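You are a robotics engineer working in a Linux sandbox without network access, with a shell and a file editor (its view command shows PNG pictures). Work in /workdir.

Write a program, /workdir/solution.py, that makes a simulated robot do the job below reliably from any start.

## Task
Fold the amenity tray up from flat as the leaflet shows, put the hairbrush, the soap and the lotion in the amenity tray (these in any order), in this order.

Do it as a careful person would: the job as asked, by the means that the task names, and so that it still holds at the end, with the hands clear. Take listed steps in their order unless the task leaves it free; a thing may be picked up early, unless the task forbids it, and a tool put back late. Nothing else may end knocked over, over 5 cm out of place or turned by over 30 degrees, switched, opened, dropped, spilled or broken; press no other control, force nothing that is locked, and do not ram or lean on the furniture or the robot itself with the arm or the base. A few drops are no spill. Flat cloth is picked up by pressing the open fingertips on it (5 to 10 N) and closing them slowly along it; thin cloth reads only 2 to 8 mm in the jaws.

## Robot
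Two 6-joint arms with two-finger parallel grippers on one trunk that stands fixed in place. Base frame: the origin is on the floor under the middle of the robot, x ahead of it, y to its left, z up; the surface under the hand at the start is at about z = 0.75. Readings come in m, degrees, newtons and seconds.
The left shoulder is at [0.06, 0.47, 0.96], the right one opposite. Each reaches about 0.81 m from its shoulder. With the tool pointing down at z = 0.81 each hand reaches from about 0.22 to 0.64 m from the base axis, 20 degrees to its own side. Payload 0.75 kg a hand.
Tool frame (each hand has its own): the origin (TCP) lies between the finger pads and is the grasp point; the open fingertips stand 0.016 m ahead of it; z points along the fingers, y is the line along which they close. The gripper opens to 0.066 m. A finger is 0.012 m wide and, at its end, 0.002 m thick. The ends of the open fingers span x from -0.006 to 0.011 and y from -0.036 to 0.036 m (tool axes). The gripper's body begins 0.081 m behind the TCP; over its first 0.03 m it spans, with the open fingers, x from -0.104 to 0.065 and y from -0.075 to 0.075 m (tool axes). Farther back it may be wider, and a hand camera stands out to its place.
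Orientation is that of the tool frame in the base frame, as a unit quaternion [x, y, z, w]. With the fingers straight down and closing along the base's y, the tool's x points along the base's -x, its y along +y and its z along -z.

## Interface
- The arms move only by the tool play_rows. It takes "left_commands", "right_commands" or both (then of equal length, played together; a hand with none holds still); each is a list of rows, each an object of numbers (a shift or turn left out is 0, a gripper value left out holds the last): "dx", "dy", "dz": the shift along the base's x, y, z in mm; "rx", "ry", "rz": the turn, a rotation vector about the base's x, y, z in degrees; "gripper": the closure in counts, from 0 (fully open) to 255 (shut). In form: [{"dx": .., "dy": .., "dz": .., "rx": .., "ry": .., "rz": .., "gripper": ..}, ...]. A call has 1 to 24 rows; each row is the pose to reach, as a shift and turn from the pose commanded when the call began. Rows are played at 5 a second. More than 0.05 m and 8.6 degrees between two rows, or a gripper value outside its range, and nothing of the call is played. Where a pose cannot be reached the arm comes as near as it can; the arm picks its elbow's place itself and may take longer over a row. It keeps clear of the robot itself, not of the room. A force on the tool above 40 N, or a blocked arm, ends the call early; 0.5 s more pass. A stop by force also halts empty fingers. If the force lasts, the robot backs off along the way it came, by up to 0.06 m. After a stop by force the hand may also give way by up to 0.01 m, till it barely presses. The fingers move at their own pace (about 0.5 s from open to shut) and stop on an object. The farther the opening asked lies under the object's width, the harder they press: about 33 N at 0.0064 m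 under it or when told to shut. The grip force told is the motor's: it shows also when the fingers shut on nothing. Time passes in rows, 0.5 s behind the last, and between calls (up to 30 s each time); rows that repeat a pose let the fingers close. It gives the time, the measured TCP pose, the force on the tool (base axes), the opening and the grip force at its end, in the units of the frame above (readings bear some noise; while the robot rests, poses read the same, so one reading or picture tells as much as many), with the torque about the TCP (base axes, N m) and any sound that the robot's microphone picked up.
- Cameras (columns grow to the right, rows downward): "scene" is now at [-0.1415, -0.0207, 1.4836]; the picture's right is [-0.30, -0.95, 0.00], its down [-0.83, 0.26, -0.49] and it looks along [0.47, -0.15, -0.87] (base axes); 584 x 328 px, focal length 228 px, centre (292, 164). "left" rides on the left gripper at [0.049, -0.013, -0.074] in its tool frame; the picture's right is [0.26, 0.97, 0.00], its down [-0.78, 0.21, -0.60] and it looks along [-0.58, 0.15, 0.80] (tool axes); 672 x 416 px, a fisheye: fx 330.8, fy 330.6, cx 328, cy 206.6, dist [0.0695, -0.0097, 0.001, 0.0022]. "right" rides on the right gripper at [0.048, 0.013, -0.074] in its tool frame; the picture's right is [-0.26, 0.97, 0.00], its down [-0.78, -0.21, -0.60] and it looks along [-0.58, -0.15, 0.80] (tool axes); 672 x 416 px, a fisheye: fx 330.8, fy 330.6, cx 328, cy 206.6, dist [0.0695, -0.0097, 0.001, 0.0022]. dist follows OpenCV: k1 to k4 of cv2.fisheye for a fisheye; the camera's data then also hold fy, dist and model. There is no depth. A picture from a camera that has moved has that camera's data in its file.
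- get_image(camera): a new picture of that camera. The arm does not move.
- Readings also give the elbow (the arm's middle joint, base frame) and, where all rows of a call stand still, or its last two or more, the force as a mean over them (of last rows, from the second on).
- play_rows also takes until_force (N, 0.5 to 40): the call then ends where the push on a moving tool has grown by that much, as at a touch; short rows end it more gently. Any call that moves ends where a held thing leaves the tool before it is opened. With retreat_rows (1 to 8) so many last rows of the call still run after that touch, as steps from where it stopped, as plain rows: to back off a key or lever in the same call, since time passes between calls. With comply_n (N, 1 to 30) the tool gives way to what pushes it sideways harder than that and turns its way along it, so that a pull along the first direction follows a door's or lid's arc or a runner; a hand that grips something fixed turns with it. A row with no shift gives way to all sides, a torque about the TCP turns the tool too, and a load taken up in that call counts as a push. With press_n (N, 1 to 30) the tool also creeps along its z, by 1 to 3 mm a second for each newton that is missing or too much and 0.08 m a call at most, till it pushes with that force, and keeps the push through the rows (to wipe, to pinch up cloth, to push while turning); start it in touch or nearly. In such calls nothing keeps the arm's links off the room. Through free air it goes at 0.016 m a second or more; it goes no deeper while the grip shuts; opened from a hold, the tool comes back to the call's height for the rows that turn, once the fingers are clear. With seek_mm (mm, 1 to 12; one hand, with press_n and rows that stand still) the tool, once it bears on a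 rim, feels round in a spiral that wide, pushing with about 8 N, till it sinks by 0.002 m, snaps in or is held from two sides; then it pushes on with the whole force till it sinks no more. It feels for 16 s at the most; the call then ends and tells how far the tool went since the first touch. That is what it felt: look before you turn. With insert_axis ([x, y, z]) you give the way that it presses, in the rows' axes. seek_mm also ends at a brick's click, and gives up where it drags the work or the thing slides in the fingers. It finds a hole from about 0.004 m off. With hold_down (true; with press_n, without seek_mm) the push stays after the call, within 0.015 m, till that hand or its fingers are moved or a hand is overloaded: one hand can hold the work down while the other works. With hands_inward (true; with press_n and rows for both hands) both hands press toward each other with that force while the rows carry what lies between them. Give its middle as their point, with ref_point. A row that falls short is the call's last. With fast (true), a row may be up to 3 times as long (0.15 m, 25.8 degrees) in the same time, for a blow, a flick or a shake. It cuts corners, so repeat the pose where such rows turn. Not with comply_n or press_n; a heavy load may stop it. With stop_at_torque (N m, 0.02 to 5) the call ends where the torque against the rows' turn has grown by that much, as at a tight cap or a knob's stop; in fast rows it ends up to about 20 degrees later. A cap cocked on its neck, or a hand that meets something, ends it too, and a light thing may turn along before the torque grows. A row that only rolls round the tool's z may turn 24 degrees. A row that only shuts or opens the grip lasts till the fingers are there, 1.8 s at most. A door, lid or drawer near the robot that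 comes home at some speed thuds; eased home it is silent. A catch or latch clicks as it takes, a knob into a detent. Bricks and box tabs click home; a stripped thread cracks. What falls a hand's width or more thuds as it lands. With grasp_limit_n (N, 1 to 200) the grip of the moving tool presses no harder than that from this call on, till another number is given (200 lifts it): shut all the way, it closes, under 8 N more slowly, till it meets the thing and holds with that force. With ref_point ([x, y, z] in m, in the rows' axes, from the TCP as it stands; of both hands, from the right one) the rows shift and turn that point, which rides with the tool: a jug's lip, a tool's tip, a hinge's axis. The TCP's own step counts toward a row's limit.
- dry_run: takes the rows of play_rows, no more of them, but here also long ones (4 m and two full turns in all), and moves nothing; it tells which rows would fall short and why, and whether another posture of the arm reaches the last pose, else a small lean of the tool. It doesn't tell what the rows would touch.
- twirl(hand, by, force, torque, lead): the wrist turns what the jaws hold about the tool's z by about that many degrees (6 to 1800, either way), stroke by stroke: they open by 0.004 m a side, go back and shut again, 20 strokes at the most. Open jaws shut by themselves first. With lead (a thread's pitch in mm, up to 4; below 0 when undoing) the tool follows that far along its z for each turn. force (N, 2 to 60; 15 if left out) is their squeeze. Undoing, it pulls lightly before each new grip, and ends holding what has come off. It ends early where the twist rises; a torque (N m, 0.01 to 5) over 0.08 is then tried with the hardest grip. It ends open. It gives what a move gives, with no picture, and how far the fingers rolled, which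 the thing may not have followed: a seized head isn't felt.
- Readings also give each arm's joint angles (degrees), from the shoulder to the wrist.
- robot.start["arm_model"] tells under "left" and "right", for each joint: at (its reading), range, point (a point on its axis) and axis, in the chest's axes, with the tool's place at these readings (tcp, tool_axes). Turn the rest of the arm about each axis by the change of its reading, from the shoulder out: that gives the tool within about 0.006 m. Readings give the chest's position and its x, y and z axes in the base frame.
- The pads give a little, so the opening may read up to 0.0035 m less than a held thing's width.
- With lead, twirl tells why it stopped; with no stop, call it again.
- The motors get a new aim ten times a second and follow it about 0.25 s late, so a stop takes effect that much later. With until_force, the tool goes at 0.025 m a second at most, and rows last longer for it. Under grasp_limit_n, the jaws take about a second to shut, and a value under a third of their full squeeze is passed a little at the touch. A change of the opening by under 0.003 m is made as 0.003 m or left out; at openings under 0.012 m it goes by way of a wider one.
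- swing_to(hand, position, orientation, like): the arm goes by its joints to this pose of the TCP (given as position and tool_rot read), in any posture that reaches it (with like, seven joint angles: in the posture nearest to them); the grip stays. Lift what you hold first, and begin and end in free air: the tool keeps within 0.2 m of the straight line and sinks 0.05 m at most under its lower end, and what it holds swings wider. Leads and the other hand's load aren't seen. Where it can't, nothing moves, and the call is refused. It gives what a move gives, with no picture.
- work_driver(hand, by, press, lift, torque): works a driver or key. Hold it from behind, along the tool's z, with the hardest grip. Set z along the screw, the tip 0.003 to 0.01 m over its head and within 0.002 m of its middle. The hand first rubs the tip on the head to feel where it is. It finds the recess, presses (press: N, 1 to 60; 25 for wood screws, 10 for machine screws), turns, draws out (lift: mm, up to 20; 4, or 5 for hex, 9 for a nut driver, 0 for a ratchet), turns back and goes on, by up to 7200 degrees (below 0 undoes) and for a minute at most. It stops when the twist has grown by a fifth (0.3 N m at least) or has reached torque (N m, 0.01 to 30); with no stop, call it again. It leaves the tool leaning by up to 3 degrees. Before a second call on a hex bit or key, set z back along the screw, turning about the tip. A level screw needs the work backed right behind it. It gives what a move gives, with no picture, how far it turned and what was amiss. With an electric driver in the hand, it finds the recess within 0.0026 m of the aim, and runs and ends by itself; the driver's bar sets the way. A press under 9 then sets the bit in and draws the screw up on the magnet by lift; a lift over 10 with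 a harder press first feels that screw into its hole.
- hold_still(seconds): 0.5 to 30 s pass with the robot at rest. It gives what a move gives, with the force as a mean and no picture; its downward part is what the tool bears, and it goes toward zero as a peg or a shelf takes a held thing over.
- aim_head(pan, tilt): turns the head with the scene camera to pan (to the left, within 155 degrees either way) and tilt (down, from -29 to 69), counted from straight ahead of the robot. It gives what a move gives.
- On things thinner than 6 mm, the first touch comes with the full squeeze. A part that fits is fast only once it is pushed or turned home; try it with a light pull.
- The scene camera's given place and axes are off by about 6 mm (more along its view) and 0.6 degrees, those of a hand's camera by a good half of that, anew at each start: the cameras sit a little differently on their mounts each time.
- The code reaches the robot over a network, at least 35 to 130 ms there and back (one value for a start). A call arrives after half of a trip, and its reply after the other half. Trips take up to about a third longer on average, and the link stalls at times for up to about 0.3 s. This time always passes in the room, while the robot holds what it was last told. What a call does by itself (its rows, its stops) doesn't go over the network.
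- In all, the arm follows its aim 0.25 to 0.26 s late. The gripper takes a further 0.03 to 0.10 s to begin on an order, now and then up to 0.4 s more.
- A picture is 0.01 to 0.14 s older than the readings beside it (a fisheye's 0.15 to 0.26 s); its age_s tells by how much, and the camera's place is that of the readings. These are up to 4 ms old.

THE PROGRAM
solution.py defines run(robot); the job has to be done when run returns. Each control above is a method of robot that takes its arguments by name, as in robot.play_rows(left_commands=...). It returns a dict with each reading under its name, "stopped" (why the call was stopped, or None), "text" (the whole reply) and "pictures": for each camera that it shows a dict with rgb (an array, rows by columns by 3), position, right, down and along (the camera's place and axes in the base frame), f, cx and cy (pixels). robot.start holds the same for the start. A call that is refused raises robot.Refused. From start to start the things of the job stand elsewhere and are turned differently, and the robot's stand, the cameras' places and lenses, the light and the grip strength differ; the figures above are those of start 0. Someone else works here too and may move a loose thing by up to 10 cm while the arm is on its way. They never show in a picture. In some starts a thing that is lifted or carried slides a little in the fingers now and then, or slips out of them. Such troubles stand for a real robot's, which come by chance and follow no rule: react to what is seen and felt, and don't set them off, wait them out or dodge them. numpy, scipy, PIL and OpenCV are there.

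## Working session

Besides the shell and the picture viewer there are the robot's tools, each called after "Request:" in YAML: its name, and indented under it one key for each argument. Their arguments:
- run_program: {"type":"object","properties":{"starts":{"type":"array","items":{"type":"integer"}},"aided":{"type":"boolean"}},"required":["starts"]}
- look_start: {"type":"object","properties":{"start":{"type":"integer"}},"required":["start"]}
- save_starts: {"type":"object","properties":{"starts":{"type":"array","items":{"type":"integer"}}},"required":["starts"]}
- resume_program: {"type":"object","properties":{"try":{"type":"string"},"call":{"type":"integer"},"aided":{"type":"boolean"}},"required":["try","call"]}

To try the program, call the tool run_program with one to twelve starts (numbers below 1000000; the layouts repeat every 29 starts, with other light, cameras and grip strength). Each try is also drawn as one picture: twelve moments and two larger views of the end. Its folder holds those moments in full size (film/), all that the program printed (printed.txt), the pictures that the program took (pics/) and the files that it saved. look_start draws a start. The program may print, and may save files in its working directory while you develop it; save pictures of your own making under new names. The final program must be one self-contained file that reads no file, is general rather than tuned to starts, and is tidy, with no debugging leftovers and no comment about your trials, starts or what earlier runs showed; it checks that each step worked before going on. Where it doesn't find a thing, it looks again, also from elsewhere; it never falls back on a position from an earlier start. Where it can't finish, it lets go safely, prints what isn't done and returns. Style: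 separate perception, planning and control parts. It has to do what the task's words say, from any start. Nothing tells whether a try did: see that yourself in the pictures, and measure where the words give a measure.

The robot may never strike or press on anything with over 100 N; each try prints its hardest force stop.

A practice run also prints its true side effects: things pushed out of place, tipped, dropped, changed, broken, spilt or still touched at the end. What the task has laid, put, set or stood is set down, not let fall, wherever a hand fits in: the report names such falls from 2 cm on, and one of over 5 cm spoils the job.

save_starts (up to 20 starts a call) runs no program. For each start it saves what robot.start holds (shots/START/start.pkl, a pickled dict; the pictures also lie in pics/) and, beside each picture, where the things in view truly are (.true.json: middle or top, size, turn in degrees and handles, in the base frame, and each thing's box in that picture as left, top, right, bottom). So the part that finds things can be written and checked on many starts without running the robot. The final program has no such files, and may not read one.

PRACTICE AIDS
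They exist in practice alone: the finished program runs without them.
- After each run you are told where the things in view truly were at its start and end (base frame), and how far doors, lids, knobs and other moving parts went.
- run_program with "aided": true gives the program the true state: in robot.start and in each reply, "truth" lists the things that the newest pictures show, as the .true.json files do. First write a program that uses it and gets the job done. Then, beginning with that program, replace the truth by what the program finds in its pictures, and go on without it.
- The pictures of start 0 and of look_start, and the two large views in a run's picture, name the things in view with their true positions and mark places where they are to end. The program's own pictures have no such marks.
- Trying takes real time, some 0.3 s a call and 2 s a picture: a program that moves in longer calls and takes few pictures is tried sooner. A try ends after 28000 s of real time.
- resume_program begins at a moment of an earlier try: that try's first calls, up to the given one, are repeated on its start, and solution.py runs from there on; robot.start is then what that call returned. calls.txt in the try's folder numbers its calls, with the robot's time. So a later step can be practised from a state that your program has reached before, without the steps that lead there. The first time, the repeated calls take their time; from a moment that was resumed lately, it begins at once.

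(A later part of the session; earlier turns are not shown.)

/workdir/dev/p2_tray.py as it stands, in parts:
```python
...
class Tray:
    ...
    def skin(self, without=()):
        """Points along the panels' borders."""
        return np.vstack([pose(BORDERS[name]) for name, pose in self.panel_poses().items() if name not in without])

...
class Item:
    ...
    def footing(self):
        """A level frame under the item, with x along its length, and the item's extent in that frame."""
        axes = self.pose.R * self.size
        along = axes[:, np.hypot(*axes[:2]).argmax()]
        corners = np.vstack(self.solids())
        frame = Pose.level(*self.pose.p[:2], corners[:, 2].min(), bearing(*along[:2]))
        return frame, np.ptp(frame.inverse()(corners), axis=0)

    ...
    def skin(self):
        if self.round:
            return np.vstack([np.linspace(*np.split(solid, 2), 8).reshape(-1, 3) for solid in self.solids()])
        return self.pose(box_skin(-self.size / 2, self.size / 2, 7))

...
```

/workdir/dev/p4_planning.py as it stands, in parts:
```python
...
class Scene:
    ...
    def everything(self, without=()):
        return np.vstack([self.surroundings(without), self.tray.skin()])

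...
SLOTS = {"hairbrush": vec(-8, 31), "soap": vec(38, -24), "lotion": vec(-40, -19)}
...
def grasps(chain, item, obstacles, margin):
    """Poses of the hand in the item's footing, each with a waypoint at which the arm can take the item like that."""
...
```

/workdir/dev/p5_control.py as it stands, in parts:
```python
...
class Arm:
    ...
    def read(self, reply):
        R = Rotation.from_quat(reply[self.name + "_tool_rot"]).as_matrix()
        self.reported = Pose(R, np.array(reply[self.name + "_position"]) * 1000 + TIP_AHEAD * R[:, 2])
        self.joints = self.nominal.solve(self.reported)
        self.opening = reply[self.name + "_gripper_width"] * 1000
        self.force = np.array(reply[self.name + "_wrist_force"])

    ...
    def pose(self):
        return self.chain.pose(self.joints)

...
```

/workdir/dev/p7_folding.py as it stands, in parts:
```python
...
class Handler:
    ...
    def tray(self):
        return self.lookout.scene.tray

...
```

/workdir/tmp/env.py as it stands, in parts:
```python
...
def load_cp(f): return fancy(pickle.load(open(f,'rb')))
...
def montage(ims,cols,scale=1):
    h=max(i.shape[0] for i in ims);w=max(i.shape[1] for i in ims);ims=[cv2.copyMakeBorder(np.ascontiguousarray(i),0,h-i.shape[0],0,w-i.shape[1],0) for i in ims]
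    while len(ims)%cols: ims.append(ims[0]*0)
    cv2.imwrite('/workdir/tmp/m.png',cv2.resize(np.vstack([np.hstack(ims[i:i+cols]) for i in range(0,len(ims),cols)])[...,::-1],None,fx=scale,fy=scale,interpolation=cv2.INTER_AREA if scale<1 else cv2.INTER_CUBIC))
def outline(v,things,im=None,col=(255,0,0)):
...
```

```bash
cd /workdir; cat dev/p8_packing.py dev/p6_lookout.py; cat tmp/pp.py
```

```text
GENTLE_GRIP = 10.0


class Packer(Handler):
    """Puts the toiletries into the folded tray with the right hand."""

    def __init__(self, rig, lookout):
        super().__init__(rig, lookout)
        self.arm = rig.right

    def take_stock(self):
        """Measures the tray and the items with the packing hand's own camera; gives the names of those outside."""
        before = self.tray
        self.lookout.sight_tray(arm=self.arm if self.arm.chain.spare_reach(Pose(p=before.pose.p)) > -190 else None)
        after, self.scene.tray = self.tray, before
        self.scene.shift_tray(after.pose)
        for item in list(self.scene.items.values()):
            self.lookout.sight_item(item)
        return [name for name in self.scene.items if name not in self.scene.packed()]

    def advance(self):
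        """Puts the next item in, or brings the tray within reach for that."""
        move, carrying = plan_packing(self.arm.chain, self.rig.left.chain, self.scene)
        if carrying:
            self.lookout.rest(self.arm)
            return self.carry(*carrying)
        self.lookout.rest(self.rig.left)
        item, take = move.item, move.take
        load = [take.pose.inverse()(solid) for solid in item.solids()]
        self.pick_up(item, take)
        try:
            self.transfer(item, take, *placed(self.tray.pose, [move.entry]), RIM_HEIGHT + 10)
            self.lookout.confirm_tray(self.arm, load)
            self.lower(*placed(self.tray.pose, [move.entry, move.put]))
        except Slip:
            self.scene.items[item.name] = item.stances(self.arm.pose.p)[0]
            raise
        except Setback:
            self.transfer(item, take, take, 20.0)
            self.lower(take, take)
            self.release(take)
            raise
        self.scene.items[item.name] = move.stowed.at(self.tray.pose @ move.stowed.pose)
        self.release(*placed(self.tray.pose, [move.put]))

    def pick_up(self, item, take):
        """Checks the item from just above it and grips it gently."""
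        frame, (_, width, height) = item.footing()
        above = take.raised(frame.p[2] + height + 28 - take.pose.p[2])
        self.lookout.fly(self.arm, above.raised(30).pose, take.opening)
        self.rig.move(self.arm, above)
        self.lookout.confirm_item(self.arm, item)
        self.rig.move(self.arm, take, stride=10)
        self.pinch(self.arm, f"the {item.name}", width - 10, width + 10, GENTLE_GRIP)

    def transfer(self, item, take, goal, lift):
        load = take.pose.inverse()(item.skin())
        way = plan_transfer(self.arm.chain, self.arm.aim.pose, goal, load, self.scene.everything([item.name]), lift)
        self.rig.move(self.arm, way[0], stride=10, laden=True)
        self.rig.move(self.arm, *way[1:], laden=True)
        if self.arm.opening < 12:
            raise Slip(0)

    def lower(self, entry, put):
        """Comes down at the entry, moves over to the place on the way and sets the item down there."""
        height = self.arm.aim.pose.p[2] - put.pose.p[2]
        way = [entry.raised(min(height, 40)), put.raised(min(height, 26)), put.raised(14)]
        self.rig.move(self.arm, *(replace(waypoint, opening=0.0) for waypoint in way), stride=10, laden=True)
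        self.rig.move(self.arm, Waypoint(put.pose, 0.0, -Z), stride=4, laden=True)

    def release(self, put):
        """Opens a little and draws the fingers off lengthwise, so that they do not catch on an item that is still aslant."""
        self.rig.grip(self.arm, min(FULL_OPENING, self.arm.opening + 7), rows=3)
        self.rig.move(self.arm, Waypoint(put.withdrawn(22).pose), stride=6, margin=-10.0)
        self.rig.move(self.arm, Waypoint(put.raised(CRUISE).pose), stride=12, margin=-10.0, grasp_limit_n=FULL_GRIP)

# ======================================================================================
# Looking for things
# ======================================================================================

HEAD_AIMS = [(0, 55), (-25, 52), (25, 52), (0, 42), (0, 66)]


class Lookout:
    """Finds the things with the robot's cameras and keeps the scene up to date."""

    def __init__(self, rig):
        self.rig = rig
        self.scene = None
        self.doubts = {}

    def fly(self, arm, pose, opening=FULL_OPENING, without=()):
        self.rig.fly(arm, pose, opening, self.scene.everything(without))

    def rest(self, *arms):
        for arm in arms:
            if np.linalg.norm(arm.aim.pose.p - rest_pose(arm.chain).p) > 30:
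                self.fly(arm, rest_pose(arm.chain))

    def survey(self):
        """A first scene from the head's pictures: the blank and the two cartons."""
        for arm in self.rig.arms:
            self.rig.fly(arm, rest_pose(arm.chain), FULL_OPENING, np.zeros((0, 3)))
        for pan, tilt in HEAD_AIMS:
            self.rig.aim_head(pan, tilt)
            view = self.rig.look_with_head()
            blank, cartons = find_blank(view, on_table(Tray(Pose()), y=100), 520), find_cartons(view)
            if blank and cartons:
                self.scene = Scene(Bench(view, blank, cartons, 90), blank, cartons)
                return
        raise Setback("the flat tray and the toiletries are not to be seen")

    def calibrate(self):
        """Measures both arms' errors on the flat blank, which has to lie still meanwhile."""
        self.survey()
        blank, sightings, finger_fits = self.scene.tray, [], {}
        for arm in self.rig.arms:
            views, count = [], len(sightings)
            for pose in viewpoints(arm.chain, arm.mount, blank.pose.p, 250, self.scene.everything(), CALIBRATION_VIEWS):
                self.fly(arm, pose)
                views.append(self.rig.look(arm))
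                if fit := place_camera(views[-1], blank):
                    sightings.append(Sighting(arm.name, arm.joints, *fit))
                if len(sightings) == count + 7:
                    break
            if len(sightings) < count + 4:
                raise Setback(f"the {arm.name} hand's camera does not see the flat tray well")
            finger_fits[arm.name] = locate_mount(views, arm.mount, arm.opening)
            self.rest(arm)
        after = self.rig.look_with_head()
        again = find_blank(after, blank, 130)
        if not again or np.abs(again.skin() - blank.skin()).max() > 5:
            raise Setback("the flat tray was moved while it was being measured")
        chains, mounts, pose = calibrate({arm.name: arm.nominal for arm in self.rig.arms},
                                         {arm.name: arm.nominal_mount for arm in self.rig.arms},
                                         finger_fits, sightings, blank.pose)
        for arm in self.rig.arms:
            arm.recalibrate(chains[arm.name], mounts[arm.name])
        self.rig.head_error += blank.pose.p - pose.p
        after.camera = after.camera.shifted(pose.p - blank.pose.p)
        cartons = find_cartons(after) or list(self.scene.items.values())
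        self.scene = Scene(Bench(after, blank.at(pose), cartons, 90), blank.at(pose), cartons)

    def find_lotion(self):
        """Only a hand's camera tells the lotion from the table; once it is found, the space over the board is known."""
        lotion = next(item for item in ITEMS if item.round)
        self.sight_item(lotion.stances(np.mean([item.pose.p for item in self.scene.items.values()], axis=0))[0])
        self.rest(*self.rig.arms)
        self.scene.bench = Bench(self.rig.look_with_head(), self.scene.tray, list(self.scene.items.values()), 0)

    def views_of(self, arm, target, distance, count, skip):
        """Pictures of a target from several sides; skip picks other sides, as glare may spoil some."""
        self.rest(*(other for other in self.rig.arms if other is not arm and not other.aim.push.any()))
        wishes = np.roll(CLOSE_VIEWS, -skip, axis=0)
        views = []
        for pose in itertools.islice(viewpoints(arm.chain, arm.mount, target, distance, self.scene.everything(), wishes), count):
            self.fly(arm, pose)
            views.append(self.rig.look(arm))
        return views

    def places_to_look(self, thing):
        """Where a thing was, then where the head sees something like it, then places round about."""
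        yield thing.pose.p
        self.rest(*self.rig.arms)
        for score, guess in candidates(self.rig.look_with_head(), [thing], 300, 180, 2):
            if score > 0.2:
                yield guess.pose.p
        for angle in range(0, 360, 90):
            yield thing.pose.p + 110 * heading(angle)

    def sight(self, arm, guess, distance, find, count=2):
        """Looks for a thing till views that are aimed at it show it."""
        for attempt, place in enumerate(self.places_to_look(guess)):
            for _ in range(2):
                views = self.views_of(arm, place, distance, count, 2 * attempt)
                if not views:
                    break
                thing, wrong = find(views, guess, place)
                if wrong > 3 * GOOD_FIT or np.linalg.norm(thing.pose.p - place) > 190:
                    break
                if np.linalg.norm(thing.pose.p - place) < 45:
                    return thing
                guess, place = thing, thing.pose.p
        raise Setback(f"the {guess.name} is not to be seen")

    def sight_tray(self, ranges=None, arm=None):
        """Measures where the tray lies and the angles of the creases that may have changed."""
        find = functools.partial(find_tray, ranges=ranges)
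        self.scene.tray = self.sight(arm or self.rig.left, self.scene.tray, 250, find, 3 if ranges else 2)

    def sight_item(self, guess):
        find = functools.partial(find_item, tray=self.scene.tray, bench=self.scene.bench)
        self.scene.items[guess.name] = self.sight(self.rig.right, guess, 210, find)

    def hover(self, arm, waypoint):
        """Brings a hand to a waypoint in the tray's frame and checks the tray from there."""
        self.fly(arm, self.scene.tray.pose @ waypoint.pose, waypoint.opening)
        self.confirm_tray(arm)

    def doubt(self, thing, moved):
        """Raises a setback for a thing that seems moved, unless a fresh sighting has just cleared it of that."""
        earlier = self.doubts.pop(thing.name, None)
        if moved and (earlier is None or np.linalg.norm(earlier - thing.pose.p) > 6):
            self.doubts[thing.name] = thing.pose.p
            raise Setback(f"the {thing.name} has moved")

    def confirm_tray(self, arm, load=()):
        """Checks from close by, past what the hand holds, that the tray still lies where it did, or very nearly."""
        old, view = self.scene.tray, self.rig.look(arm)
        view.hide([arm.pose(solid) for solid in load], 12)
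        tray, wrong = measure([view], old, TRAY_NUDGE, least=0.02)
        shift = np.abs(tray.skin() - old.skin()).max()
        moved = wrong > 2 * GOOD_FIT or shift > 14
        self.doubt(old, moved)
        if shift > 5 and not moved:
            self.scene.tray = tray

    def confirm_item(self, arm, item):
        """Checks from close by that an item still lies where it did."""
        view = screened(self.rig.look(arm), self.scene.tray, item.pose.p)
        self.doubt(item, disagreement(charts_of([view], item), item) > 2 * GOOD_FIT)

__name__='x';exec(open('/workdir/tmp/pl.py').read())
REAL=pickle.load(open('/workdir/tmp/scenes.pkl','rb'));FOLDED={k:90. for k in CREASES}
for s in map(int,sys.argv[1:]):
    L,R,sc=scene_of(s);sc=fancy(REAL[s]) if s in REAL else sc;t0=time.time();LOG.clear()
    try:
        sc.tray=sc.tray.with_folds({('wall',k):89 for k in SIDES}).with_folds({**end_folds(-1,90,90,90),('ear',-1,1):90,('ear',-1,-1):90})
        sc.tray=Tray(next(work_poses(L.chain,R.chain,sc,holding_poses(sc.tray))),FOLDED);txt=f'{s} x0 {sc.bench.front:.0f} {f(sc.tray.pose)} brush {f(sc.items["hairbrush"].pose)}'
        for k in range(6):
            if len(sc.packed())==3: break
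            m,c=plan_packing(R.chain,L.chain,sc)
            if c: sc.shift_tray(c[1][-1]);txt+=f' > {f(sc.tray.pose)}';continue
            put,ent=placed(sc.tray.pose,[m.put,m.entry]);w=plan_transfer(R.chain,m.take.pose,ent,m.take.pose.inverse()(m.item.skin()),sc.everything([m.item.name]),62)
            lean=lambda p:np.degrees(np.arccos(-p.R[2,2]))
            txt+=f' |{m.item.name[0]} {m.stowed.pose.p[0]:.0f},{m.stowed.pose.p[1]:.0f} l{lean(m.take.pose):.0f}/{lean(put.pose):.0f} g{clearance([put],np.vstack([sc.tray.skin(),*[sc.items[n].skin() for n in sc.packed()]]))-1.5:.0f} h{max(x.pose.p[2] for x in w)-put.pose.p[2]:.0f} t{max(lean(x.pose) for x in w):.0f}'+('' if all(R.chain.reaches(x.pose) for x in w) else ' UNREACH')
            sc.items[m.item.name]=m.stowed.at(sc.tray.pose@m.stowed.pose)
    except Setback as e: txt+=' FAIL '+str(e)
    print(txt,'%.0fs'%(time.time()-t0),flush=True)
```

```bash
cd /workdir; cat > tmp/p85.py <<'E'
exec(open('/workdir/tmp/env.py').read())
cp=load_cp('/workdir/runs/083_start85/cp900.pkl')
print(type(cp), cp.keys() if isinstance(cp,dict) else len(cp))
E
python3 tmp/p85.py; cat dev/aid.py; cat dev/e1.py; cat dev/e4.py
```

```text
<class 'dict'> dict_keys(['rig', 'n', 'G', 'lk'])
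# ---------------- dev helpers ----------------
import re, pickle, base64, zlib, traceback, time
np.set_printoptions(precision=1, suppress=True, linewidth=200)
GAUGE=[Pose()];LOG=[];VIEWS=[];TRUTH={}
def say(*a): LOG.append(' '.join(f'{x:.1f}' if isinstance(x,float) else str(x) for x in a))
TN={('wall',1):'back wall',('wall',-1):'front wall'}
for _e,_n in((1,'right'),(-1,'left')):
    TN.update({('ear',_e,1):_n+' back ear',('ear',_e,-1):_n+' front ear',('outer',_e):_n+' outer wall',('top',_e):_n+' wall top',('inner',_e):_n+' inner wall'})
def true_tray(T,like=None):
    if 'amenity tray' not in T: return None
    t=T['amenity tray'];tray=Tray(Pose.level(t['centre'][0]*1000,t['centre'][1]*1000,750,t['yaw']))
    tray=tray.with_folds({k:T['amenity tray '+n]['now'] if 'amenity tray '+n in T else np.nan for k,n in TN.items()})
    A=[0j];B=[complex(*t['centre'][:2])*1000];P=Tray(Pose(),{k:np.nan_to_num(v) for k,v in tray.folds.items()}).panel_poses()
    for k,n in TN.items():
        par=PANELS[k].parent;ok=True
        while par!='floor': ok&=np.isfinite(tray.folds[par]);par=PANELS[par].parent
        if 'amenity tray '+n in T and ok:
            A.append(complex(*P[k](PANELS[k].hinge+(Y*83.7*k[2] if k[0]=='ear' else 0))[:2]));B.append(complex(*T['amenity tray '+n]['pivot'][:2])*1000)
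    A=np.array(A);B=np.array(B);a=np.angle(((B-B.mean())*np.conj(A-A.mean())).sum()+3000*np.exp(1j*np.radians(t['yaw'])));c=B.mean()-A.mean()*np.exp(1j*a)
    tray.pose=Pose.level(c.real,c.imag,750,np.degrees(a))
    if like is not None and abs(wrap(like.yaw-tray.pose.yaw))>90:
        tray=Tray(tray.pose@Pose.level(0,0,0,180),{k:tray.folds[(k[0],*[-v for v in k[1:]])] for k in CREASES})
    if like is not None: tray.pose=GAUGE[0]@tray.pose
    tray.tilt=t.get('tilt');tray.z=t['centre'][2]*1000
    return tray
def show(t):
    if t is None: return 'none'
    f=lambda *k:'%.0f'%t.folds[k]
    return f"[{t.pose.p[0]:.1f} {t.pose.p[1]:.1f} {t.pose.yaw:.1f}{' tilt %s'%t.tilt if getattr(t,'tilt',0) else ''}] W {f('wall',1)},{f('wall',-1)} "+' '.join(f"{'+' if e>0 else '-'}(e {f('ear',e,1)},{f('ear',e,-1)} o {f('outer',e)},{f('top',e)},{f('inner',e)})" for e in SIDES)
class Spy:
    def __init__(s,robot,n=0): s.r=robot;s.start=robot.start;s.Refused=robot.Refused;s.n=n;s.note(robot.start)
    def note(s,r):
        if r.get('truth') is not None: TRUTH.clear();TRUTH.update({t['name']:t for t in r['truth']})
    def __getattr__(s,k):
        if k.startswith('__'): raise AttributeError(k)
        def f(**kw):
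            r=getattr(s.r,k)(**kw);s.n+=1;s.note(r)
            extra=[l for l in r['text'].split('\n') if not l.startswith(('clock','left_','right_','chest','head','left joints','right joints','taken','every row','stops so far'))]
            if extra or r.get('stopped'): say(f'  #{s.n}',' | '.join(extra)[:200],'>>',(r.get('stopped') or '')[:80])
            return r
        return f
def snap(rig,cam,tag=''):
    if cam=='scene': p=rig.robot.get_image(camera='scene')['pictures']['scene'];v=View(p,reported_camera(p))
    else: v=rig.look(getattr(rig,cam))
    cv2.imwrite(f'v{rig.robot.n:04d}_{tag}.png',v.rgb[...,::-1]);return v
def status(rig,tray,tag,arm=None):
    t=true_tray(TRUTH,tray.pose);s=''
    if arm:
        inv=(t or tray).pose.inverse();s=f' tip {inv(arm.pose((3.2,0,0)))} err {inv.R@(arm.pose.p-arm.aim.pose.p)} F {inv.R@arm.force} w {arm.opening:.1f}'
    say(f'#{rig.robot.n}',tag,show(t)+s);return t
def plain(o):
    if isinstance(o,dict): return {k:plain(v) for k,v in o.items()}
    if isinstance(o,(list,tuple)): return type(o)(plain(v) for v in o)
    if type(o).__name__ in globals() and hasattr(o,'__dict__'): return {'__c':type(o).__name__,**{k:plain(v) for k,v in vars(o).items() if k not in('robot','smooth','teal','rig','overview')}}
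    return o
def fancy(o):
    if isinstance(o,dict):
        d={k:fancy(v) for k,v in o.items()}
        if '__c' in d:
            x=object.__new__(globals()[d.pop('__c')]);x.__dict__.update(d)
            if isinstance(x,Rig): x.arms=[x.left,x.right]
            if isinstance(x,Rig): x.__dict__.setdefault('heard_click',False)
            if isinstance(x,Arm): x.__dict__.setdefault('adrift',False);x.__dict__.setdefault('table_colours',[]);x.__dict__.setdefault('accepted',(x.commanded,x.aim))
            return x
        return d
    if isinstance(o,(list,tuple)): return type(o)(fancy(v) for v in o)
    return o
def checkpoint(rig,**kw):
    rig.reply={k:v for k,v in rig.reply.items() if k!='pictures'}
    pickle.dump(plain(dict(rig=rig,n=rig.robot.n,G=GAUGE[0],**kw)),open(f'cp{rig.robot.n}.pkl','wb'))
def restore(robot):
    d=fancy(pickle.loads(zlib.decompress(base64.b64decode(STATE))));robot.n=d['n'];d['rig'].robot=robot;d['lk'].rig=d['rig'];d['lk'].__dict__.setdefault('doubts',{});GAUGE[0]=d.get('G',GAUGE[0]);return d
def run(robot):
    t0=time.time();spy=Spy(robot);SPY[:]=[spy]
    try: experiment(spy)
    except Exception: say(traceback.format_exc()[-1100:])
    say('calls',spy.n,'real',time.time()-t0)
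    open('log.txt','w').write('\n'.join(LOG)+'\n')
    if VIEWS: pickle.dump(VIEWS,open('views.pkl','wb'))
SPY=[]
def gauge(tray):
    GAUGE[0]=Pose();t=true_tray(TRUTH,tray.pose)
    if t: GAUGE[0]=tray.pose@t.pose.inverse();say('gauge',t.pose.step_to(tray.pose)[[0,1,5]])
def diff(tray):
    t=true_tray(TRUTH,tray.pose)
    return 'no truth' if t is None else f'err {(t.pose.inverse()@tray.pose).p[:2]} {wrap(tray.pose.yaw-t.pose.yaw):.1f} T {short(show(t))}'
def folds(t): return short(show(t).split(']')[1])
def short(s): return re.sub(r' ?[+-]\(e (-?[01]|nan),(-?[01]|nan) o (-?[01]|nan),(-?[01]|nan),(-?[01]|nan)\)','',s)
def wrapm(cls,name,after=None,before=None):
    f=getattr(cls,name) if not isinstance(cls,dict) else cls[name]
    def g(*a,**k):
        if before: before(*a,**k)
        try: r=f(*a,**k)
        except Setback as e: say(f'#{SPY[0].n} !!',name,e);raise
        if after: after(r,*a,**k)
        return r
    if isinstance(cls,dict): cls[name]=g
    else: setattr(cls,name,g)
def keep(v,rig,arm=None):
    v.n=SPY[0].n;VIEWS.append(dict(n=v.n,jpg=None,cam=arm.name if arm else 'scene',view={k:plain(x) for k,x in vars(v).items() if k not in('smooth','teal','rgb','hidden')},hidden=zlib.compress(v.hidden.tobytes()),png=cv2.imencode('.png',v.rgb[...,::-1])[1].tobytes(),truth=dict(TRUTH),G=plain(GAUGE[0]),tool=plain(arm.pose) if arm else None,opening=arm.opening if arm else None))
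wrapm(Rig,'look',keep);wrapm(Rig,'look_with_head',keep)
FITS=[]
def _m(r,views,guess,play,ranges=None,**k):
    FITS.append(r[1]);VIEWS.append(dict(fit=[getattr(v,"n",0) for v in views],guess=plain(guess),play=play,ranges=ranges,result=plain(r[0]),wrong=r[1]))
wrapm(globals(),'measure',_m)
def fits(): s=' '.join('%.3f'%w for w in FITS[-3:]);FITS.clear();return s
wrapm(Lookout,'sight_tray',lambda r,lk,*a,**k:say(f'#{SPY[0].n} sight',fits(),diff(lk.scene.tray),'|',folds(lk.scene.tray)))
def true_item(name):
    t=TRUTH.get(name);return t and (GAUGE[0]@Pose.level(*(np.array(t['centre'])*1000),t['yaw']),t.get('tilt',0))
def idiff(it,tray=None):
    t=true_item(it.name)
    if not t: return 'no truth'
    loc=f' in tray {tray.pose.inverse()(t[0].p)} {(t[0].yaw-tray.pose.yaw+90)%180-90:.0f}' if tray and holds(tray,it) else f' at {t[0].p}'
    return f'err {it.pose.p-t[0].p} {0 if it.round else (it.footing()[0].yaw-t[0].yaw+90)%180-90:.1f}'+loc+(f' tilt {t[1]}' if t[1] else '')
wrapm(Lookout,'sight_item',lambda r,lk,g:say(f'#{SPY[0].n} item',g.name,fits(),idiff(lk.scene.items[g.name],lk.scene.tray)))
wrapm(Lookout,'confirm_item',lambda r,lk,arm,old:say(f'#{SPY[0].n} confirm',old.name,idiff(old)))
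wrapm(Lookout,'doubt',None,lambda lk,t,m:m and say(f'#{SPY[0].n} doubt',t.name,fits(),diff(t)[:40] if isinstance(t,Tray) else idiff(t)))
def inhand(s,name):
    t=true_item(name);return f'w {s.arm.opening:.1f} G {s.rig.reply["right_grasp_force"]:.0f} F {s.arm.force} e {s.arm.pose.p-s.arm.aim.pose.p}'+(f' rel {s.arm.pose.inverse()(t[0].p)} tilt {t[1]}' if t else '')
def _pp(r,packer,carrier,scene):
    m,c=r
    if m: say('plan',m.item.name,'slot',m.stowed.pose.p[:2],'take z',m.take.pose.R[:,2]*10,'put z',m.put.pose.R[:,2]*10,'spare %.0f'%packer.spare_reach(scene.tray.pose@m.put.pose))
    else: say('plan carry to',c[1][-1].p[:2],c[1][-1].yaw)
wrapm(globals(),'plan_packing',_pp)
def packtrace():
    wrapm(Packer,'pick_up',lambda r,s,it,t:say(f'#{SPY[0].n} picked',inhand(s,it.name)))
    wrapm(Packer,'transfer',lambda r,s,it,*a:(NAME.__setitem__(0,it.name),say(f'#{SPY[0].n} carried',inhand(s,it.name))))
    wrapm(Packer,'release',lambda r,s,p:say(f'#{SPY[0].n} put',NAME[0],inhand(s,NAME[0]).split(' rel')[0]))
    for n in 'advance take_stock'.split(): wrapm(Packer,n)
NAME=['']
wrapm(Lookout,'confirm_tray',lambda r,*a,**k:VERBOSE[0] and say(f'#{SPY[0].n} confirm',fits(),diff(a[0].scene.tray).split(' T ')[0]))
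def _c(r,lk):
    gauge(lk.scene.tray);say('head err',lk.rig.head_error,'front',lk.scene.bench.front)
    for a in lk.rig.arms: say(a.name,a.chain.zero-a.nominal.zero,a.nominal_mount.step_to(a.mount))
wrapm(Lookout,'calibrate',_c)
wrapm(globals(),'place_camera',lambda r,*a:r is None and say('no fit',SPY[0].n,fits()))
def armstate(rig,arm,tray):
    inv=tray.pose.inverse();i=lambda v:'%.0f,%.0f,%.0f'%tuple(v)
    return f'tip {i(inv(arm.pose((3.2,0,0))))} e {i(inv.R@(arm.pose.p-arm.aim.pose.p))} F {i(inv.R@arm.force)} w {arm.opening:.1f}/{arm.aim.opening:.0f} G {rig.reply[arm.name+"_grasp_force"]:.0f}'
VERBOSE=[0];PART=[lambda t:'W %.0f,%.0f'%(t.folds['wall',1],t.folds['wall',-1])]
def detail(s):
    t=true_tray(TRUTH,s.tray.pose);say(f'  #{SPY[0].n}',armstate(s.rig,s.worker,s.tray),*([PART[0](t),'slid %.0f,%.0f'%tuple((s.tray.pose.inverse()@t.pose).p[:2]),t.tilt or ''] if t else []))
_follow=Folder.follow
def follow(s,ws,**k):
    if not VERBOSE[0] or len(ws)<=VERBOSE[0]: _follow(s,ws,**k);return VERBOSE[0] and s.worker.aim.push.any() and detail(s)
    for i in range(0,len(ws),VERBOSE[0]): _follow(s,ws[i:i+VERBOSE[0]],**k);detail(s)
Folder.follow=follow
wrapm(Folder,'stroke',lambda r,s,jaw,angle,*a,**k:say(f'#{SPY[0].n} stroke at',jaw.frame.p[:2],jaw.lean,'from',float(angle),'to',float(r)))
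CP=[None]
def autocp(rig,**kw):
    wrapm(Lookout,'sight_tray',lambda r,*a,**k:checkpoint(rig,**kw))
def trace(job):
    PART[0]=lambda t:folds(t).split(' -(')[0]
    packtrace();wrapm(Handler,'carry',lambda r,s,*a:say(f'#{SPY[0].n} carried tray'))
    for n in 'drag hold_down fold_ear raise_flap roll_flap seat_flap press_ridge'.split():
        wrapm(Folder,n,lambda r,s,*a,n=n,**k:(say(n,[x for x in a if isinstance(x,(int,str))]),detail(s),LOG.append(LOG.pop(-2)+LOG.pop())))
    for n in 'raise_walls close_end'.split(): wrapm(Folder,n)
    wrapm(Rig,'back_off',lambda r,s,a:say('backed off',a.name))
    wrapm(Folder,'hold_down',lambda r,s,h:say('  holder',(s.tray.pose.inverse()@s.holder.aim.pose).p,'lean %.0f'%np.degrees(np.arccos(-s.holder.aim.pose.R[2,2])),'F',s.holder.force))
    autocp(job.rig,lk=job.lookout)
def resumed(robot):
    d=restore(robot);job=Job.__new__(Job);job.rig,job.lookout=d['rig'],d['lk'];job.folder=Folder(job.rig,job.lookout);job.packer=Packer(job.rig,job.lookout);return job
def experiment(robot):
    job=Job(robot);trace(job);lk=job.lookout;rig=job.rig
    try:
        job.measure();checkpoint(rig,lk=lk);job.raise_walls();say('WALLS');job.close_end();say('END1');job.close_end();say('FOLDED');job.pack();say('PACKED')
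    except Setback as e: say('NOT DONE',e)
    finally:
        job.finish();rig.look_with_head();say('FINAL',show(true_tray(TRUTH)))
def experiment(robot):
    job=resumed(robot);trace(job);lk=job.lookout;rig=job.rig
    if 'lotion' not in lk.scene.items:
        lk.scene.items={k:next(i for i in ITEMS if i.name==k).at(v.pose) for k,v in lk.scene.items.items()};lk.find_lotion()
    try: job.pack();say('PACKED')
    finally: job.finish();rig.look_with_head();say([(i.name,idiff(i,lk.scene.tray)) for i in lk.scene.items.values()])
```

```bash
cd /workdir; cat > tmp/p85.py <<'E'
exec(open('/workdir/tmp/env.py').read())
cp=load_cp('/workdir/runs/083_start85/cp900.pkl')
rig,lk=cp['rig'],cp['lk'];sc=lk.scene
print('tray',sc.tray.pose.p,sc.tray.pose.yaw,'front',sc.bench.front)
for n,i in sc.items.items(): print(n,i.pose.p,i.footing()[0].yaw,i.upright)
F=sc.bench.fixed;print(F.shape,F.min(0),F.max(0))
order=list(SLOTS)
for margin in (6,4,2.5):
  for n in order:
    it=sc.items[n]
    g=grasps(rig.right.chain,it,sc.everything([n]),margin)
    g2=grasps(rig.right.chain,it,sc.everything(order),margin)
    g3=grasps(rig.right.chain,it,np.array([[0,0,2000.]]),margin)
    print(margin,n,len(g),len(g2),len(g3))
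import matplotlib;matplotlib.use('Agg');import matplotlib.pyplot as plt
fig,ax=plt.subplots(figsize=(9,9));s=ax.scatter(F[:,1],F[:,0],c=F[:,2],s=4);plt.colorbar(s)
for i in sc.items.values(): k=i.skin();ax.scatter(k[:,1],k[:,0],s=2,c='r')
k=sc.tray.skin();ax.scatter(k[:,1],k[:,0],s=2,c='k');ax.invert_xaxis();ax.set_aspect(1);plt.savefig('/workdir/tmp/m.png')
E
python3 tmp/p85.py; grep -n "class Bench" -A62 dev/p3_perception.py
```

```text
tray [392.8 128.4 750. ] 78.51072230230083 front 214.45959521712197
hairbrush [ 339.5 -247.2  768.9] 74.26461837019477 False
soap [ 248.9 -262.9  769.4] 74.12552041559847 False
lotion [ 272.4 -176.9  796.3] 0.0 True
(9295, 3) [ 198.4 -560.   750. ] [ 963.4  556.  1074. ]
6 hairbrush 8 8 8
6 soap 0 0 7
6 lotion 8 8 8
4 hairbrush 8 8 8
4 soap 0 0 8
4 lotion 8 8 8
2.5 hairbrush 8 8 8
2.5 soap 0 0 8
2.5 lotion 8 8 8
481:class Bench:
482-    """The table's front edge and what may stand on it, as far as one picture from the head tells.
483-
484-    Things count as upright, but for the broad leaflet, which is propped up and leans back.
485-    """
486-    CELL, LEAFLET_SLOPE = 12.0, 0.44
487-
488-    def __init__(self, view, tray, items, headroom):
489-        """headroom is how high the place of the toiletries counts as taken."""
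490-        free = shades_of(view.smooth, view.table)["bare"].astype(np.uint8)
491-        known = np.zeros_like(free)
492-        for thing in (tray, *items):
493-            view.paint(known, thing.solids())
494-        known = cv2.dilate(known, np.ones((11, 11), np.uint8))
495-        free = cv2.morphologyEx(free | known, cv2.MORPH_CLOSE, np.ones((3, 3), np.uint8))
496-        free &= 1 - (known & cv2.morphologyEx(1 - free, cv2.MORPH_CLOSE, np.ones((1, 61), np.uint8)))
497-        self.front = self.front_edge(view, np.vstack([thing.skin() for thing in (tray, *items)])[:, 0].min())
498-
499-        xs, ys, zs = np.arange(self.front + 15, 900, self.CELL), np.arange(-560, 561, self.CELL), np.arange(0, 330, self.CELL)
500-        grid = box_corners(xs, ys, zs + TABLE).reshape(len(xs), len(ys), len(zs), 3)
501-        broad = ndimage.binary_opening(sample(free, view.project(grid[:, :, 0]), 1) < 0.5, np.ones((8, 28)))
502-        grid[ndimage.binary_dilation(broad, iterations=2), :, 0] += zs * self.LEAFLET_SLOPE
503-        filled = np.logical_and.accumulate(sample(free, view.project(grid), 1) < 0.5, axis=2)
504-        clutter = grid[filled & ~ndimage.binary_erosion(filled)]
505-        platform = box_corners([PLATFORM_FRONT], ys, np.arange(TABLE, PLATFORM_TOP, self.CELL))
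506-        board = self.board_under(items)
507-        self.fixed = np.vstack([clutter, platform, *(board + Z * z for z in np.linspace(0, headroom, int(headroom / 30) + 1))])
508-
509-    @staticmethod
510-    def front_edge(view, nearest):
511-        """Where the lit top ends on the robot's side of the nearest thing that lies on it."""
512-        xs = np.arange(nearest - 120, nearest + 100, 3.0)
513-        grid = box_corners(xs, np.arange(-350, 500, 10.0), [TABLE]).reshape(len(xs), -1, 3)
514-        profile = np.log(sample(view.smooth[..., 0], view.project(grid), 0.0) + 6)
515-        rise = np.median(profile[4:] - profile[:-4], axis=1)
516-        peaks = np.flatnonzero((rise > 0.08) & (rise == ndimage.maximum_filter1d(rise, 7)))
517-        return xs[peaks[-1] + 2] if len(peaks) else nearest
518-
519-    @staticmethod
520-    def board_under(items):
521-        """Points on the board that the toiletries lie on, which has the table's colour."""
522-        frame = max(items, key=lambda item: item.size[0]).pose
523-        local = frame.inverse()(np.vstack([item.skin() for item in items]))
524-        low, high = local.min(axis=0) - 22, local.max(axis=0) + 22
525-        points = frame(box_corners(*(np.linspace(low[k], high[k], 18) for k in range(2)), [0]))
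526-        return points * (1, 1, 0) + Z * (TABLE + 8)
527-
528-    def overhang(self, pose):
529-        """How far a tray's floor stands out over the table's edge at this pose."""
530-        return self.front - pose(PRISMS["floor"])[:, 0].min()
531-
532-    def carries(self, pose, inset=55.0, overhang=12.0):
533-        return pose.p[0] > self.front + inset and self.overhang(pose) < overhang
534-Traceback (most recent call last):
  File "/workdir/tmp/p85.py", line 15, in <module>
    import matplotlib;matplotlib.use('Agg');import matplotlib.pyplot as plt
    ^^^^^^^^^^^^^^^^^
ModuleNotFoundError: No module named 'matplotlib'
```

```bash
cd /workdir; cat > tmp/p85.py <<'E'
exec(open('/workdir/tmp/env.py').read())
cp=load_cp('/workdir/runs/083_start85/cp900.pkl')
rig,lk=cp['rig'],cp['lk'];sc=lk.scene
F=sc.bench.fixed
im=np.full((800,1100,3),255,np.uint8)
def px(p): return int(550-p[1]),int(950-p[0])
for p in F[np.argsort(F[:,2])]: cv2.circle(im,px(p),3,(int(255-min(255,(p[2]-750))),int(min(255,(p[2]-750)*2)),0),-1)
for i in sc.items.values():
    for p in i.skin(): cv2.circle(im,px(p),1,(0,0,255),-1)
for p in sc.tray.skin(): cv2.circle(im,px(p),1,(0,0,0),-1)
cv2.imwrite('/workdir/tmp/m.png',im)
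it=sc.items['soap'];d=np.linalg.norm((F-it.pose.p)[:,:2],axis=1);print(F[(d<70)&(F[:,2]>760)])
E
python3 tmp/p85.py; ls runs/083_start85/pics | grep scene | head; grep -n "PLATFORM" dev/p*.py
```

```text
[[ 200. -308.  762.]
 [ 200. -308.  774.]
 [ 200. -308.  786.]
 [ 200. -308.  798.]
 [ 200. -308.  810.]
 [ 200. -308.  822.]
 [ 200. -308.  834.]
 [ 200. -296.  762.]
 [ 200. -296.  774.]
 [ 200. -296.  786.]
 [ 200. -296.  798.]
 [ 200. -296.  810.]
 [ 200. -296.  822.]
 [ 200. -296.  834.]
 [ 200. -284.  762.]
 [ 200. -284.  774.]
 [ 200. -284.  786.]
 [ 200. -284.  798.]
 [ 200. -284.  810.]
 [ 200. -284.  822.]
 [ 200. -284.  834.]
 [ 200. -272.  762.]
 [ 200. -272.  774.]
 [ 200. -272.  786.]
 [ 200. -272.  798.]
 [ 200. -272.  810.]
 [ 200. -272.  822.]
 [ 200. -272.  834.]
 [ 200. -260.  762.]
 [ 200. -260.  774.]
 [ 200. -260.  786.]
 [ 200. -260.  798.]
 [ 200. -260.  810.]
 [ 200. -260.  822.]
 [ 200. -260.  834.]
 [ 200. -248.  762.]
 [ 200. -248.  774.]
 [ 200. -248.  786.]
 [ 200. -248.  798.]
 [ 200. -248.  810.]
 [ 200. -248.  822.]
 [ 200. -248.  834.]
 [ 200. -236.  762.]
 [ 200. -236.  774.]
 [ 200. -236.  786.]
 [ 200. -236.  798.]
 [ 200. -236.  810.]
 [ 200. -236.  822.]
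 [ 200. -236.  834.]
 [ 200. -224.  762.]
 [ 200. -224.  774.]
 [ 200. -224.  786.]
 [ 200. -224.  798.]
 [ 200. -224.  810.]
 [ 200. -224.  822.]
 [ 200. -224.  834.]]
000_scene.json
000_scene.png
008_scene.json
008_scene.png
090_scene.json
090_scene.png
107_scene.json
107_scene.png
988_scene.json
988_scene.png
dev/p1_geometry.py:250:PLATFORM_FRONT, PLATFORM_TOP = 200.0, 835.0
dev/p3_perception.py:505:        platform = box_corners([PLATFORM_FRONT], ys, np.arange(TABLE, PLATFORM_TOP, self.CELL))
```

View /workdir/tmp/m.png

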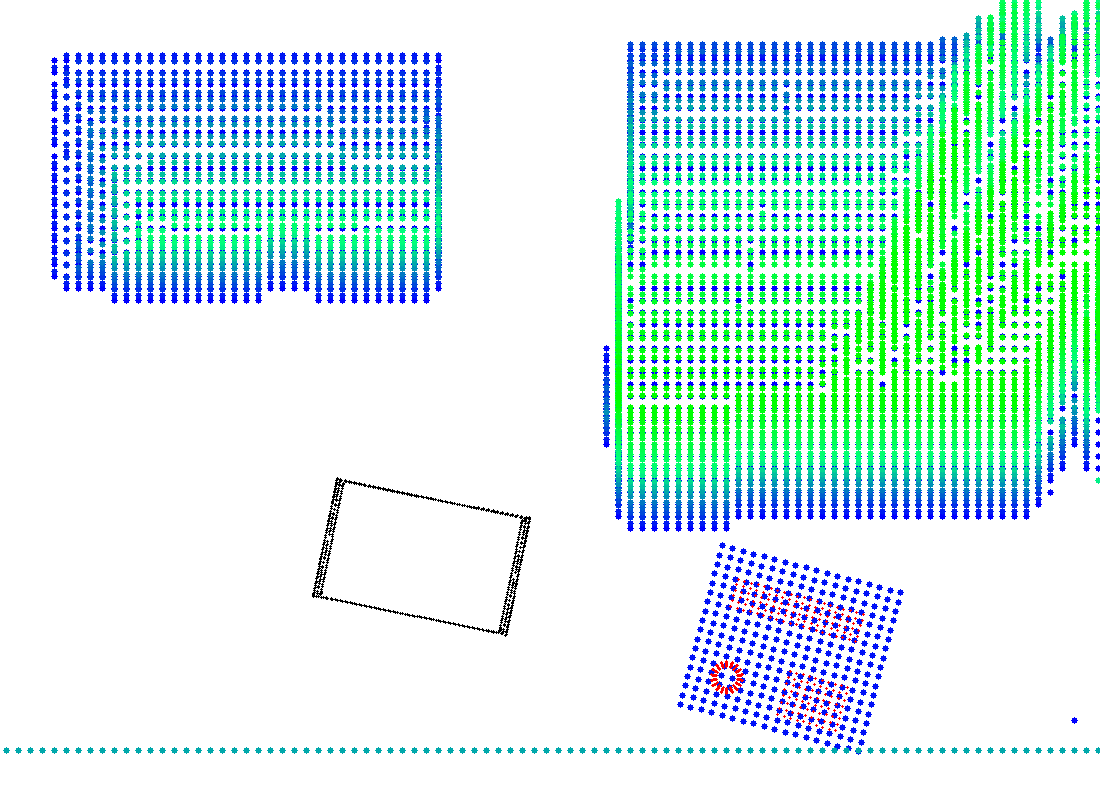

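```bash
cd /workdir; sed -n 235,286p dev/p1_geometry.py; python3 tmp/pick.py 2 1 083:85:1,107 2>&1 | tail -2; cat tmp/pick.py | head -20
```

```text
GIVE_PER_NM = vec(0.25, 0.245, 0.25, 0.65, 0.65, 0.65)
FRICTION = vec(0.19, 0.16, 0.37, 0.16, 0.09, 0.29)
FRICTION_PER_NM = vec(0.03, 0.076, 0.02, 0.1, 0.15, 0)

# A finger in the fingertips' frame; its y counts from half the opening.
TIP_MIDDLE, TIP_HALF_WIDTH = 3.2, 4.9
FINGER_EDGES = [((8.1, 2.05, 0), (16.4, 19.55, -40.5), 0.08, 0.9),
                ((8.1, 0.05, 0), (-1.7, 0.05, 0), 0.25, 0.75),
                ((-1.7, 0.05, 0), (-21.6, 5.6, -55.5), 0.05, 0.95)]
FINGER_SECTIONS = [(0, -1.7, 8.1, 0, 2), (-40, -16, 16.4, 4, 19.5), (-52, -21, 19.5, 4, 22),
                   (-62, -24, 30, 2, 22), (-74, -27, 31, 2, 22), (-96, -22, 22, 2, 22)]
# The rail, the motor, the hand camera, a bracket and the wrist.
HAND_BODY = [box_corners((-22, 22), (-76, 76), (-122, -96)), box_corners((-40, 30), (-22, 22), (-150, -96)),
             box_corners((22, 65), (-26, 26), (-112, -85)), box_corners((-115, -40), (-26, 26), (-158, -112)),
             box_corners((-35, 35), (-35, 35), (-250, -150))]
PLATFORM_FRONT, PLATFORM_TOP = 200.0, 835.0


def finger_pieces(opening):
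    """The corners of the convex pieces that make up both fingers."""
    rings = [box_corners((x0, x1), (y0 + opening / 2, y1 + opening / 2), (z,))
             for z, x0, x1, y0, y1 in FINGER_SECTIONS]
    return [np.vstack(pair) * (1, side, 1) for side in SIDES for pair in zip(rings, rings[1:])]


def faces_of(pieces):
    """The planes that bound each of some convex pieces."""
    return np.array([np.resize(np.unique(ConvexHull(piece).equations.round(6), axis=0), (8, 4)) for piece in pieces])


def gap_to(faces, points):
    """About how far the nearest point is from the nearest piece; negative inside one."""
    return (faces[..., :3] @ points.T + faces[..., 3:]).max(axis=1).min(initial=500.0)


BODY_FACES = faces_of(HAND_BODY)
FINGER_FACES = faces_of(finger_pieces(0)[:len(FINGER_SECTIONS) - 1])
BODY_SKIN = np.vstack([box_skin(piece[0], piece[-1], 22) for piece in HAND_BODY])


def hand_gap(pose, opening, points, fingers=True):
    """The clearance between a hand and some points."""
    local = pose.inverse()(points)
    local = local[np.all(np.abs(local - (-25, 0, -120)) < (130, 116, 170), axis=1)]
    gap = gap_to(BODY_FACES, local)
    local[:, 1] = np.abs(local[:, 1]) - opening / 2
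    return min(gap, gap_to(FINGER_FACES, local)) if fingers else gap


def hand_skin(pose, opening):
    return pose(np.vstack([BODY_SKIN, *finger_pieces(opening)]))

__name__='x';exec(open('/workdir/tmp/vw.py').read())
# pick.py cols scale RUN:start:n,n,n ...
ims=[]
for a in sys.argv[3:]:
    r,s,ns=a.split(':');V,F=load_views(f'/workdir/runs/{r}_start{s}')
    for n in map(int,ns.split(',')):
        n=min(V,key=lambda k:abs(k-n));v=V[n];fs=[f for f in F if n in f['fit']];im=v.rgb.copy()
        if fs: im=outline(v,[min(fs,key=lambda f:f['wrong'])['result']],im)
        ims.append(label(im,f"{s}/{n} "+' '.join('%.2f'%f['wrong'] for f in fs[:5])))
montage(ims,int(sys.argv[1]),float(sys.argv[2]))
```

View /workdir/runs/083_start85/film.png

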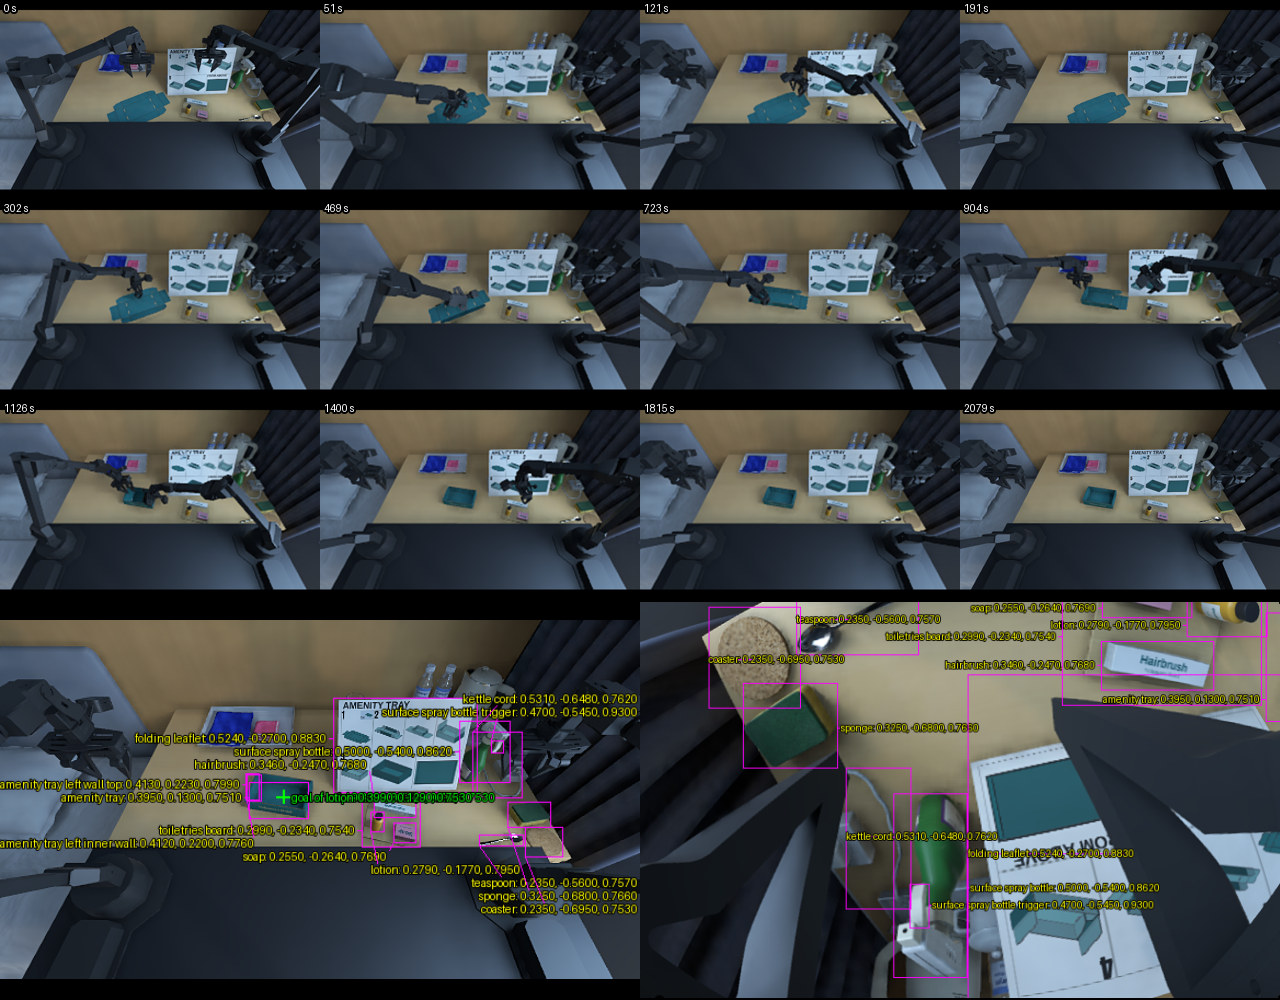

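```bash
cd /workdir; cat tmp/vw.py; cat > tmp/lf.py <<'E'
__name__='x';exec(open('/workdir/tmp/env.py').read())
for d in sorted(glob.glob('/workdir/runs/'+sys.argv[1])):
    Vs=pickle.load(open(d+'/views.pkl','rb'));last={}
    for v in Vs:
        if 'truth' not in v: continue
        for name,t in v['truth'].items():
            if name.startswith('amenity') or name in('hairbrush','soap','lotion') or 'centre' not in t: continue
            c=np.array(t['centre'])*1000
            if name in last and np.abs(c-last[name][0]).max()>1.5: print(d[-12:],name,last[name][1],'->',v['n'],last[name][0],c,t.get('yaw'))
            last[name]=(c,v['n'])
E
python3 tmp/lf.py '083_start*'
```

```text
exec(open('/workdir/tmp/env.py').read())
def load_views(d):
    V=pickle.load(open(d+'/views.pkl','rb'));out={};F=[];TC={}
    for v in V:
        if 'fit' in v: F.append(v);continue
        rgb=cv2.imdecode(np.frombuffer(v['png'],np.uint8),1)[...,::-1];q=fancy(v['view'])
        w=View(dict(rgb=rgb,f=q['focal'][0],fy=q['focal'][1],cx=q['centre'][0],cy=q['centre'][1],model='fisheye' if q['fisheye'] is not None else '',dist=q['fisheye']),q['camera'])
        w.hidden=np.frombuffer(zlib.decompress(v['hidden']),np.uint8).reshape(rgb.shape[:2]).copy();w.truth=v['truth'];w.n=v['n'];w.cam=v['cam'];w.G=fancy(v['G']);w.tool=fancy(v['tool']);w.opening=v['opening'];out[v['n']]=w
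        if w.cam!='scene': TC.setdefault(w.cam,[]).append(w.table);w.compare_table(TC[w.cam])
    return out,[fancy(f) for f in F]
def label(im,s): im=np.ascontiguousarray(im);cv2.putText(im,s,(5,22),0,0.7,(255,255,0),2);return im
if __name__=='__main__':
    V,F=load_views(sys.argv[1]);lo,hi=int(sys.argv[2]),int(sys.argv[3]);ims=[]
    for n,v in V.items():
        if lo<=n<=hi:
            fs=[f for f in F if n in f['fit']];im=v.rgb.copy()
            if fs: im=outline(v,[min(fs,key=lambda f:f['wrong'])['result']],im)
            ims.append(label(im,f"{n} "+' '.join('%.2f'%f['wrong'] for f in fs)))
            print(n,v.cam,v.camera.p,show(true_tray(v.truth))[:90],[(f['result'].pose.p[:2],round(f['result'].pose.yaw)) for f in fs])
    montage(ims,int(sys.argv[4]) if len(sys.argv)>4 else 3,float(sys.argv[5]) if len(sys.argv)>5 else 0.6)
/083_start85 folding leaflet 84 -> 514 [ 519. -264.  883.] [ 524. -270.  883.] -88.0
```

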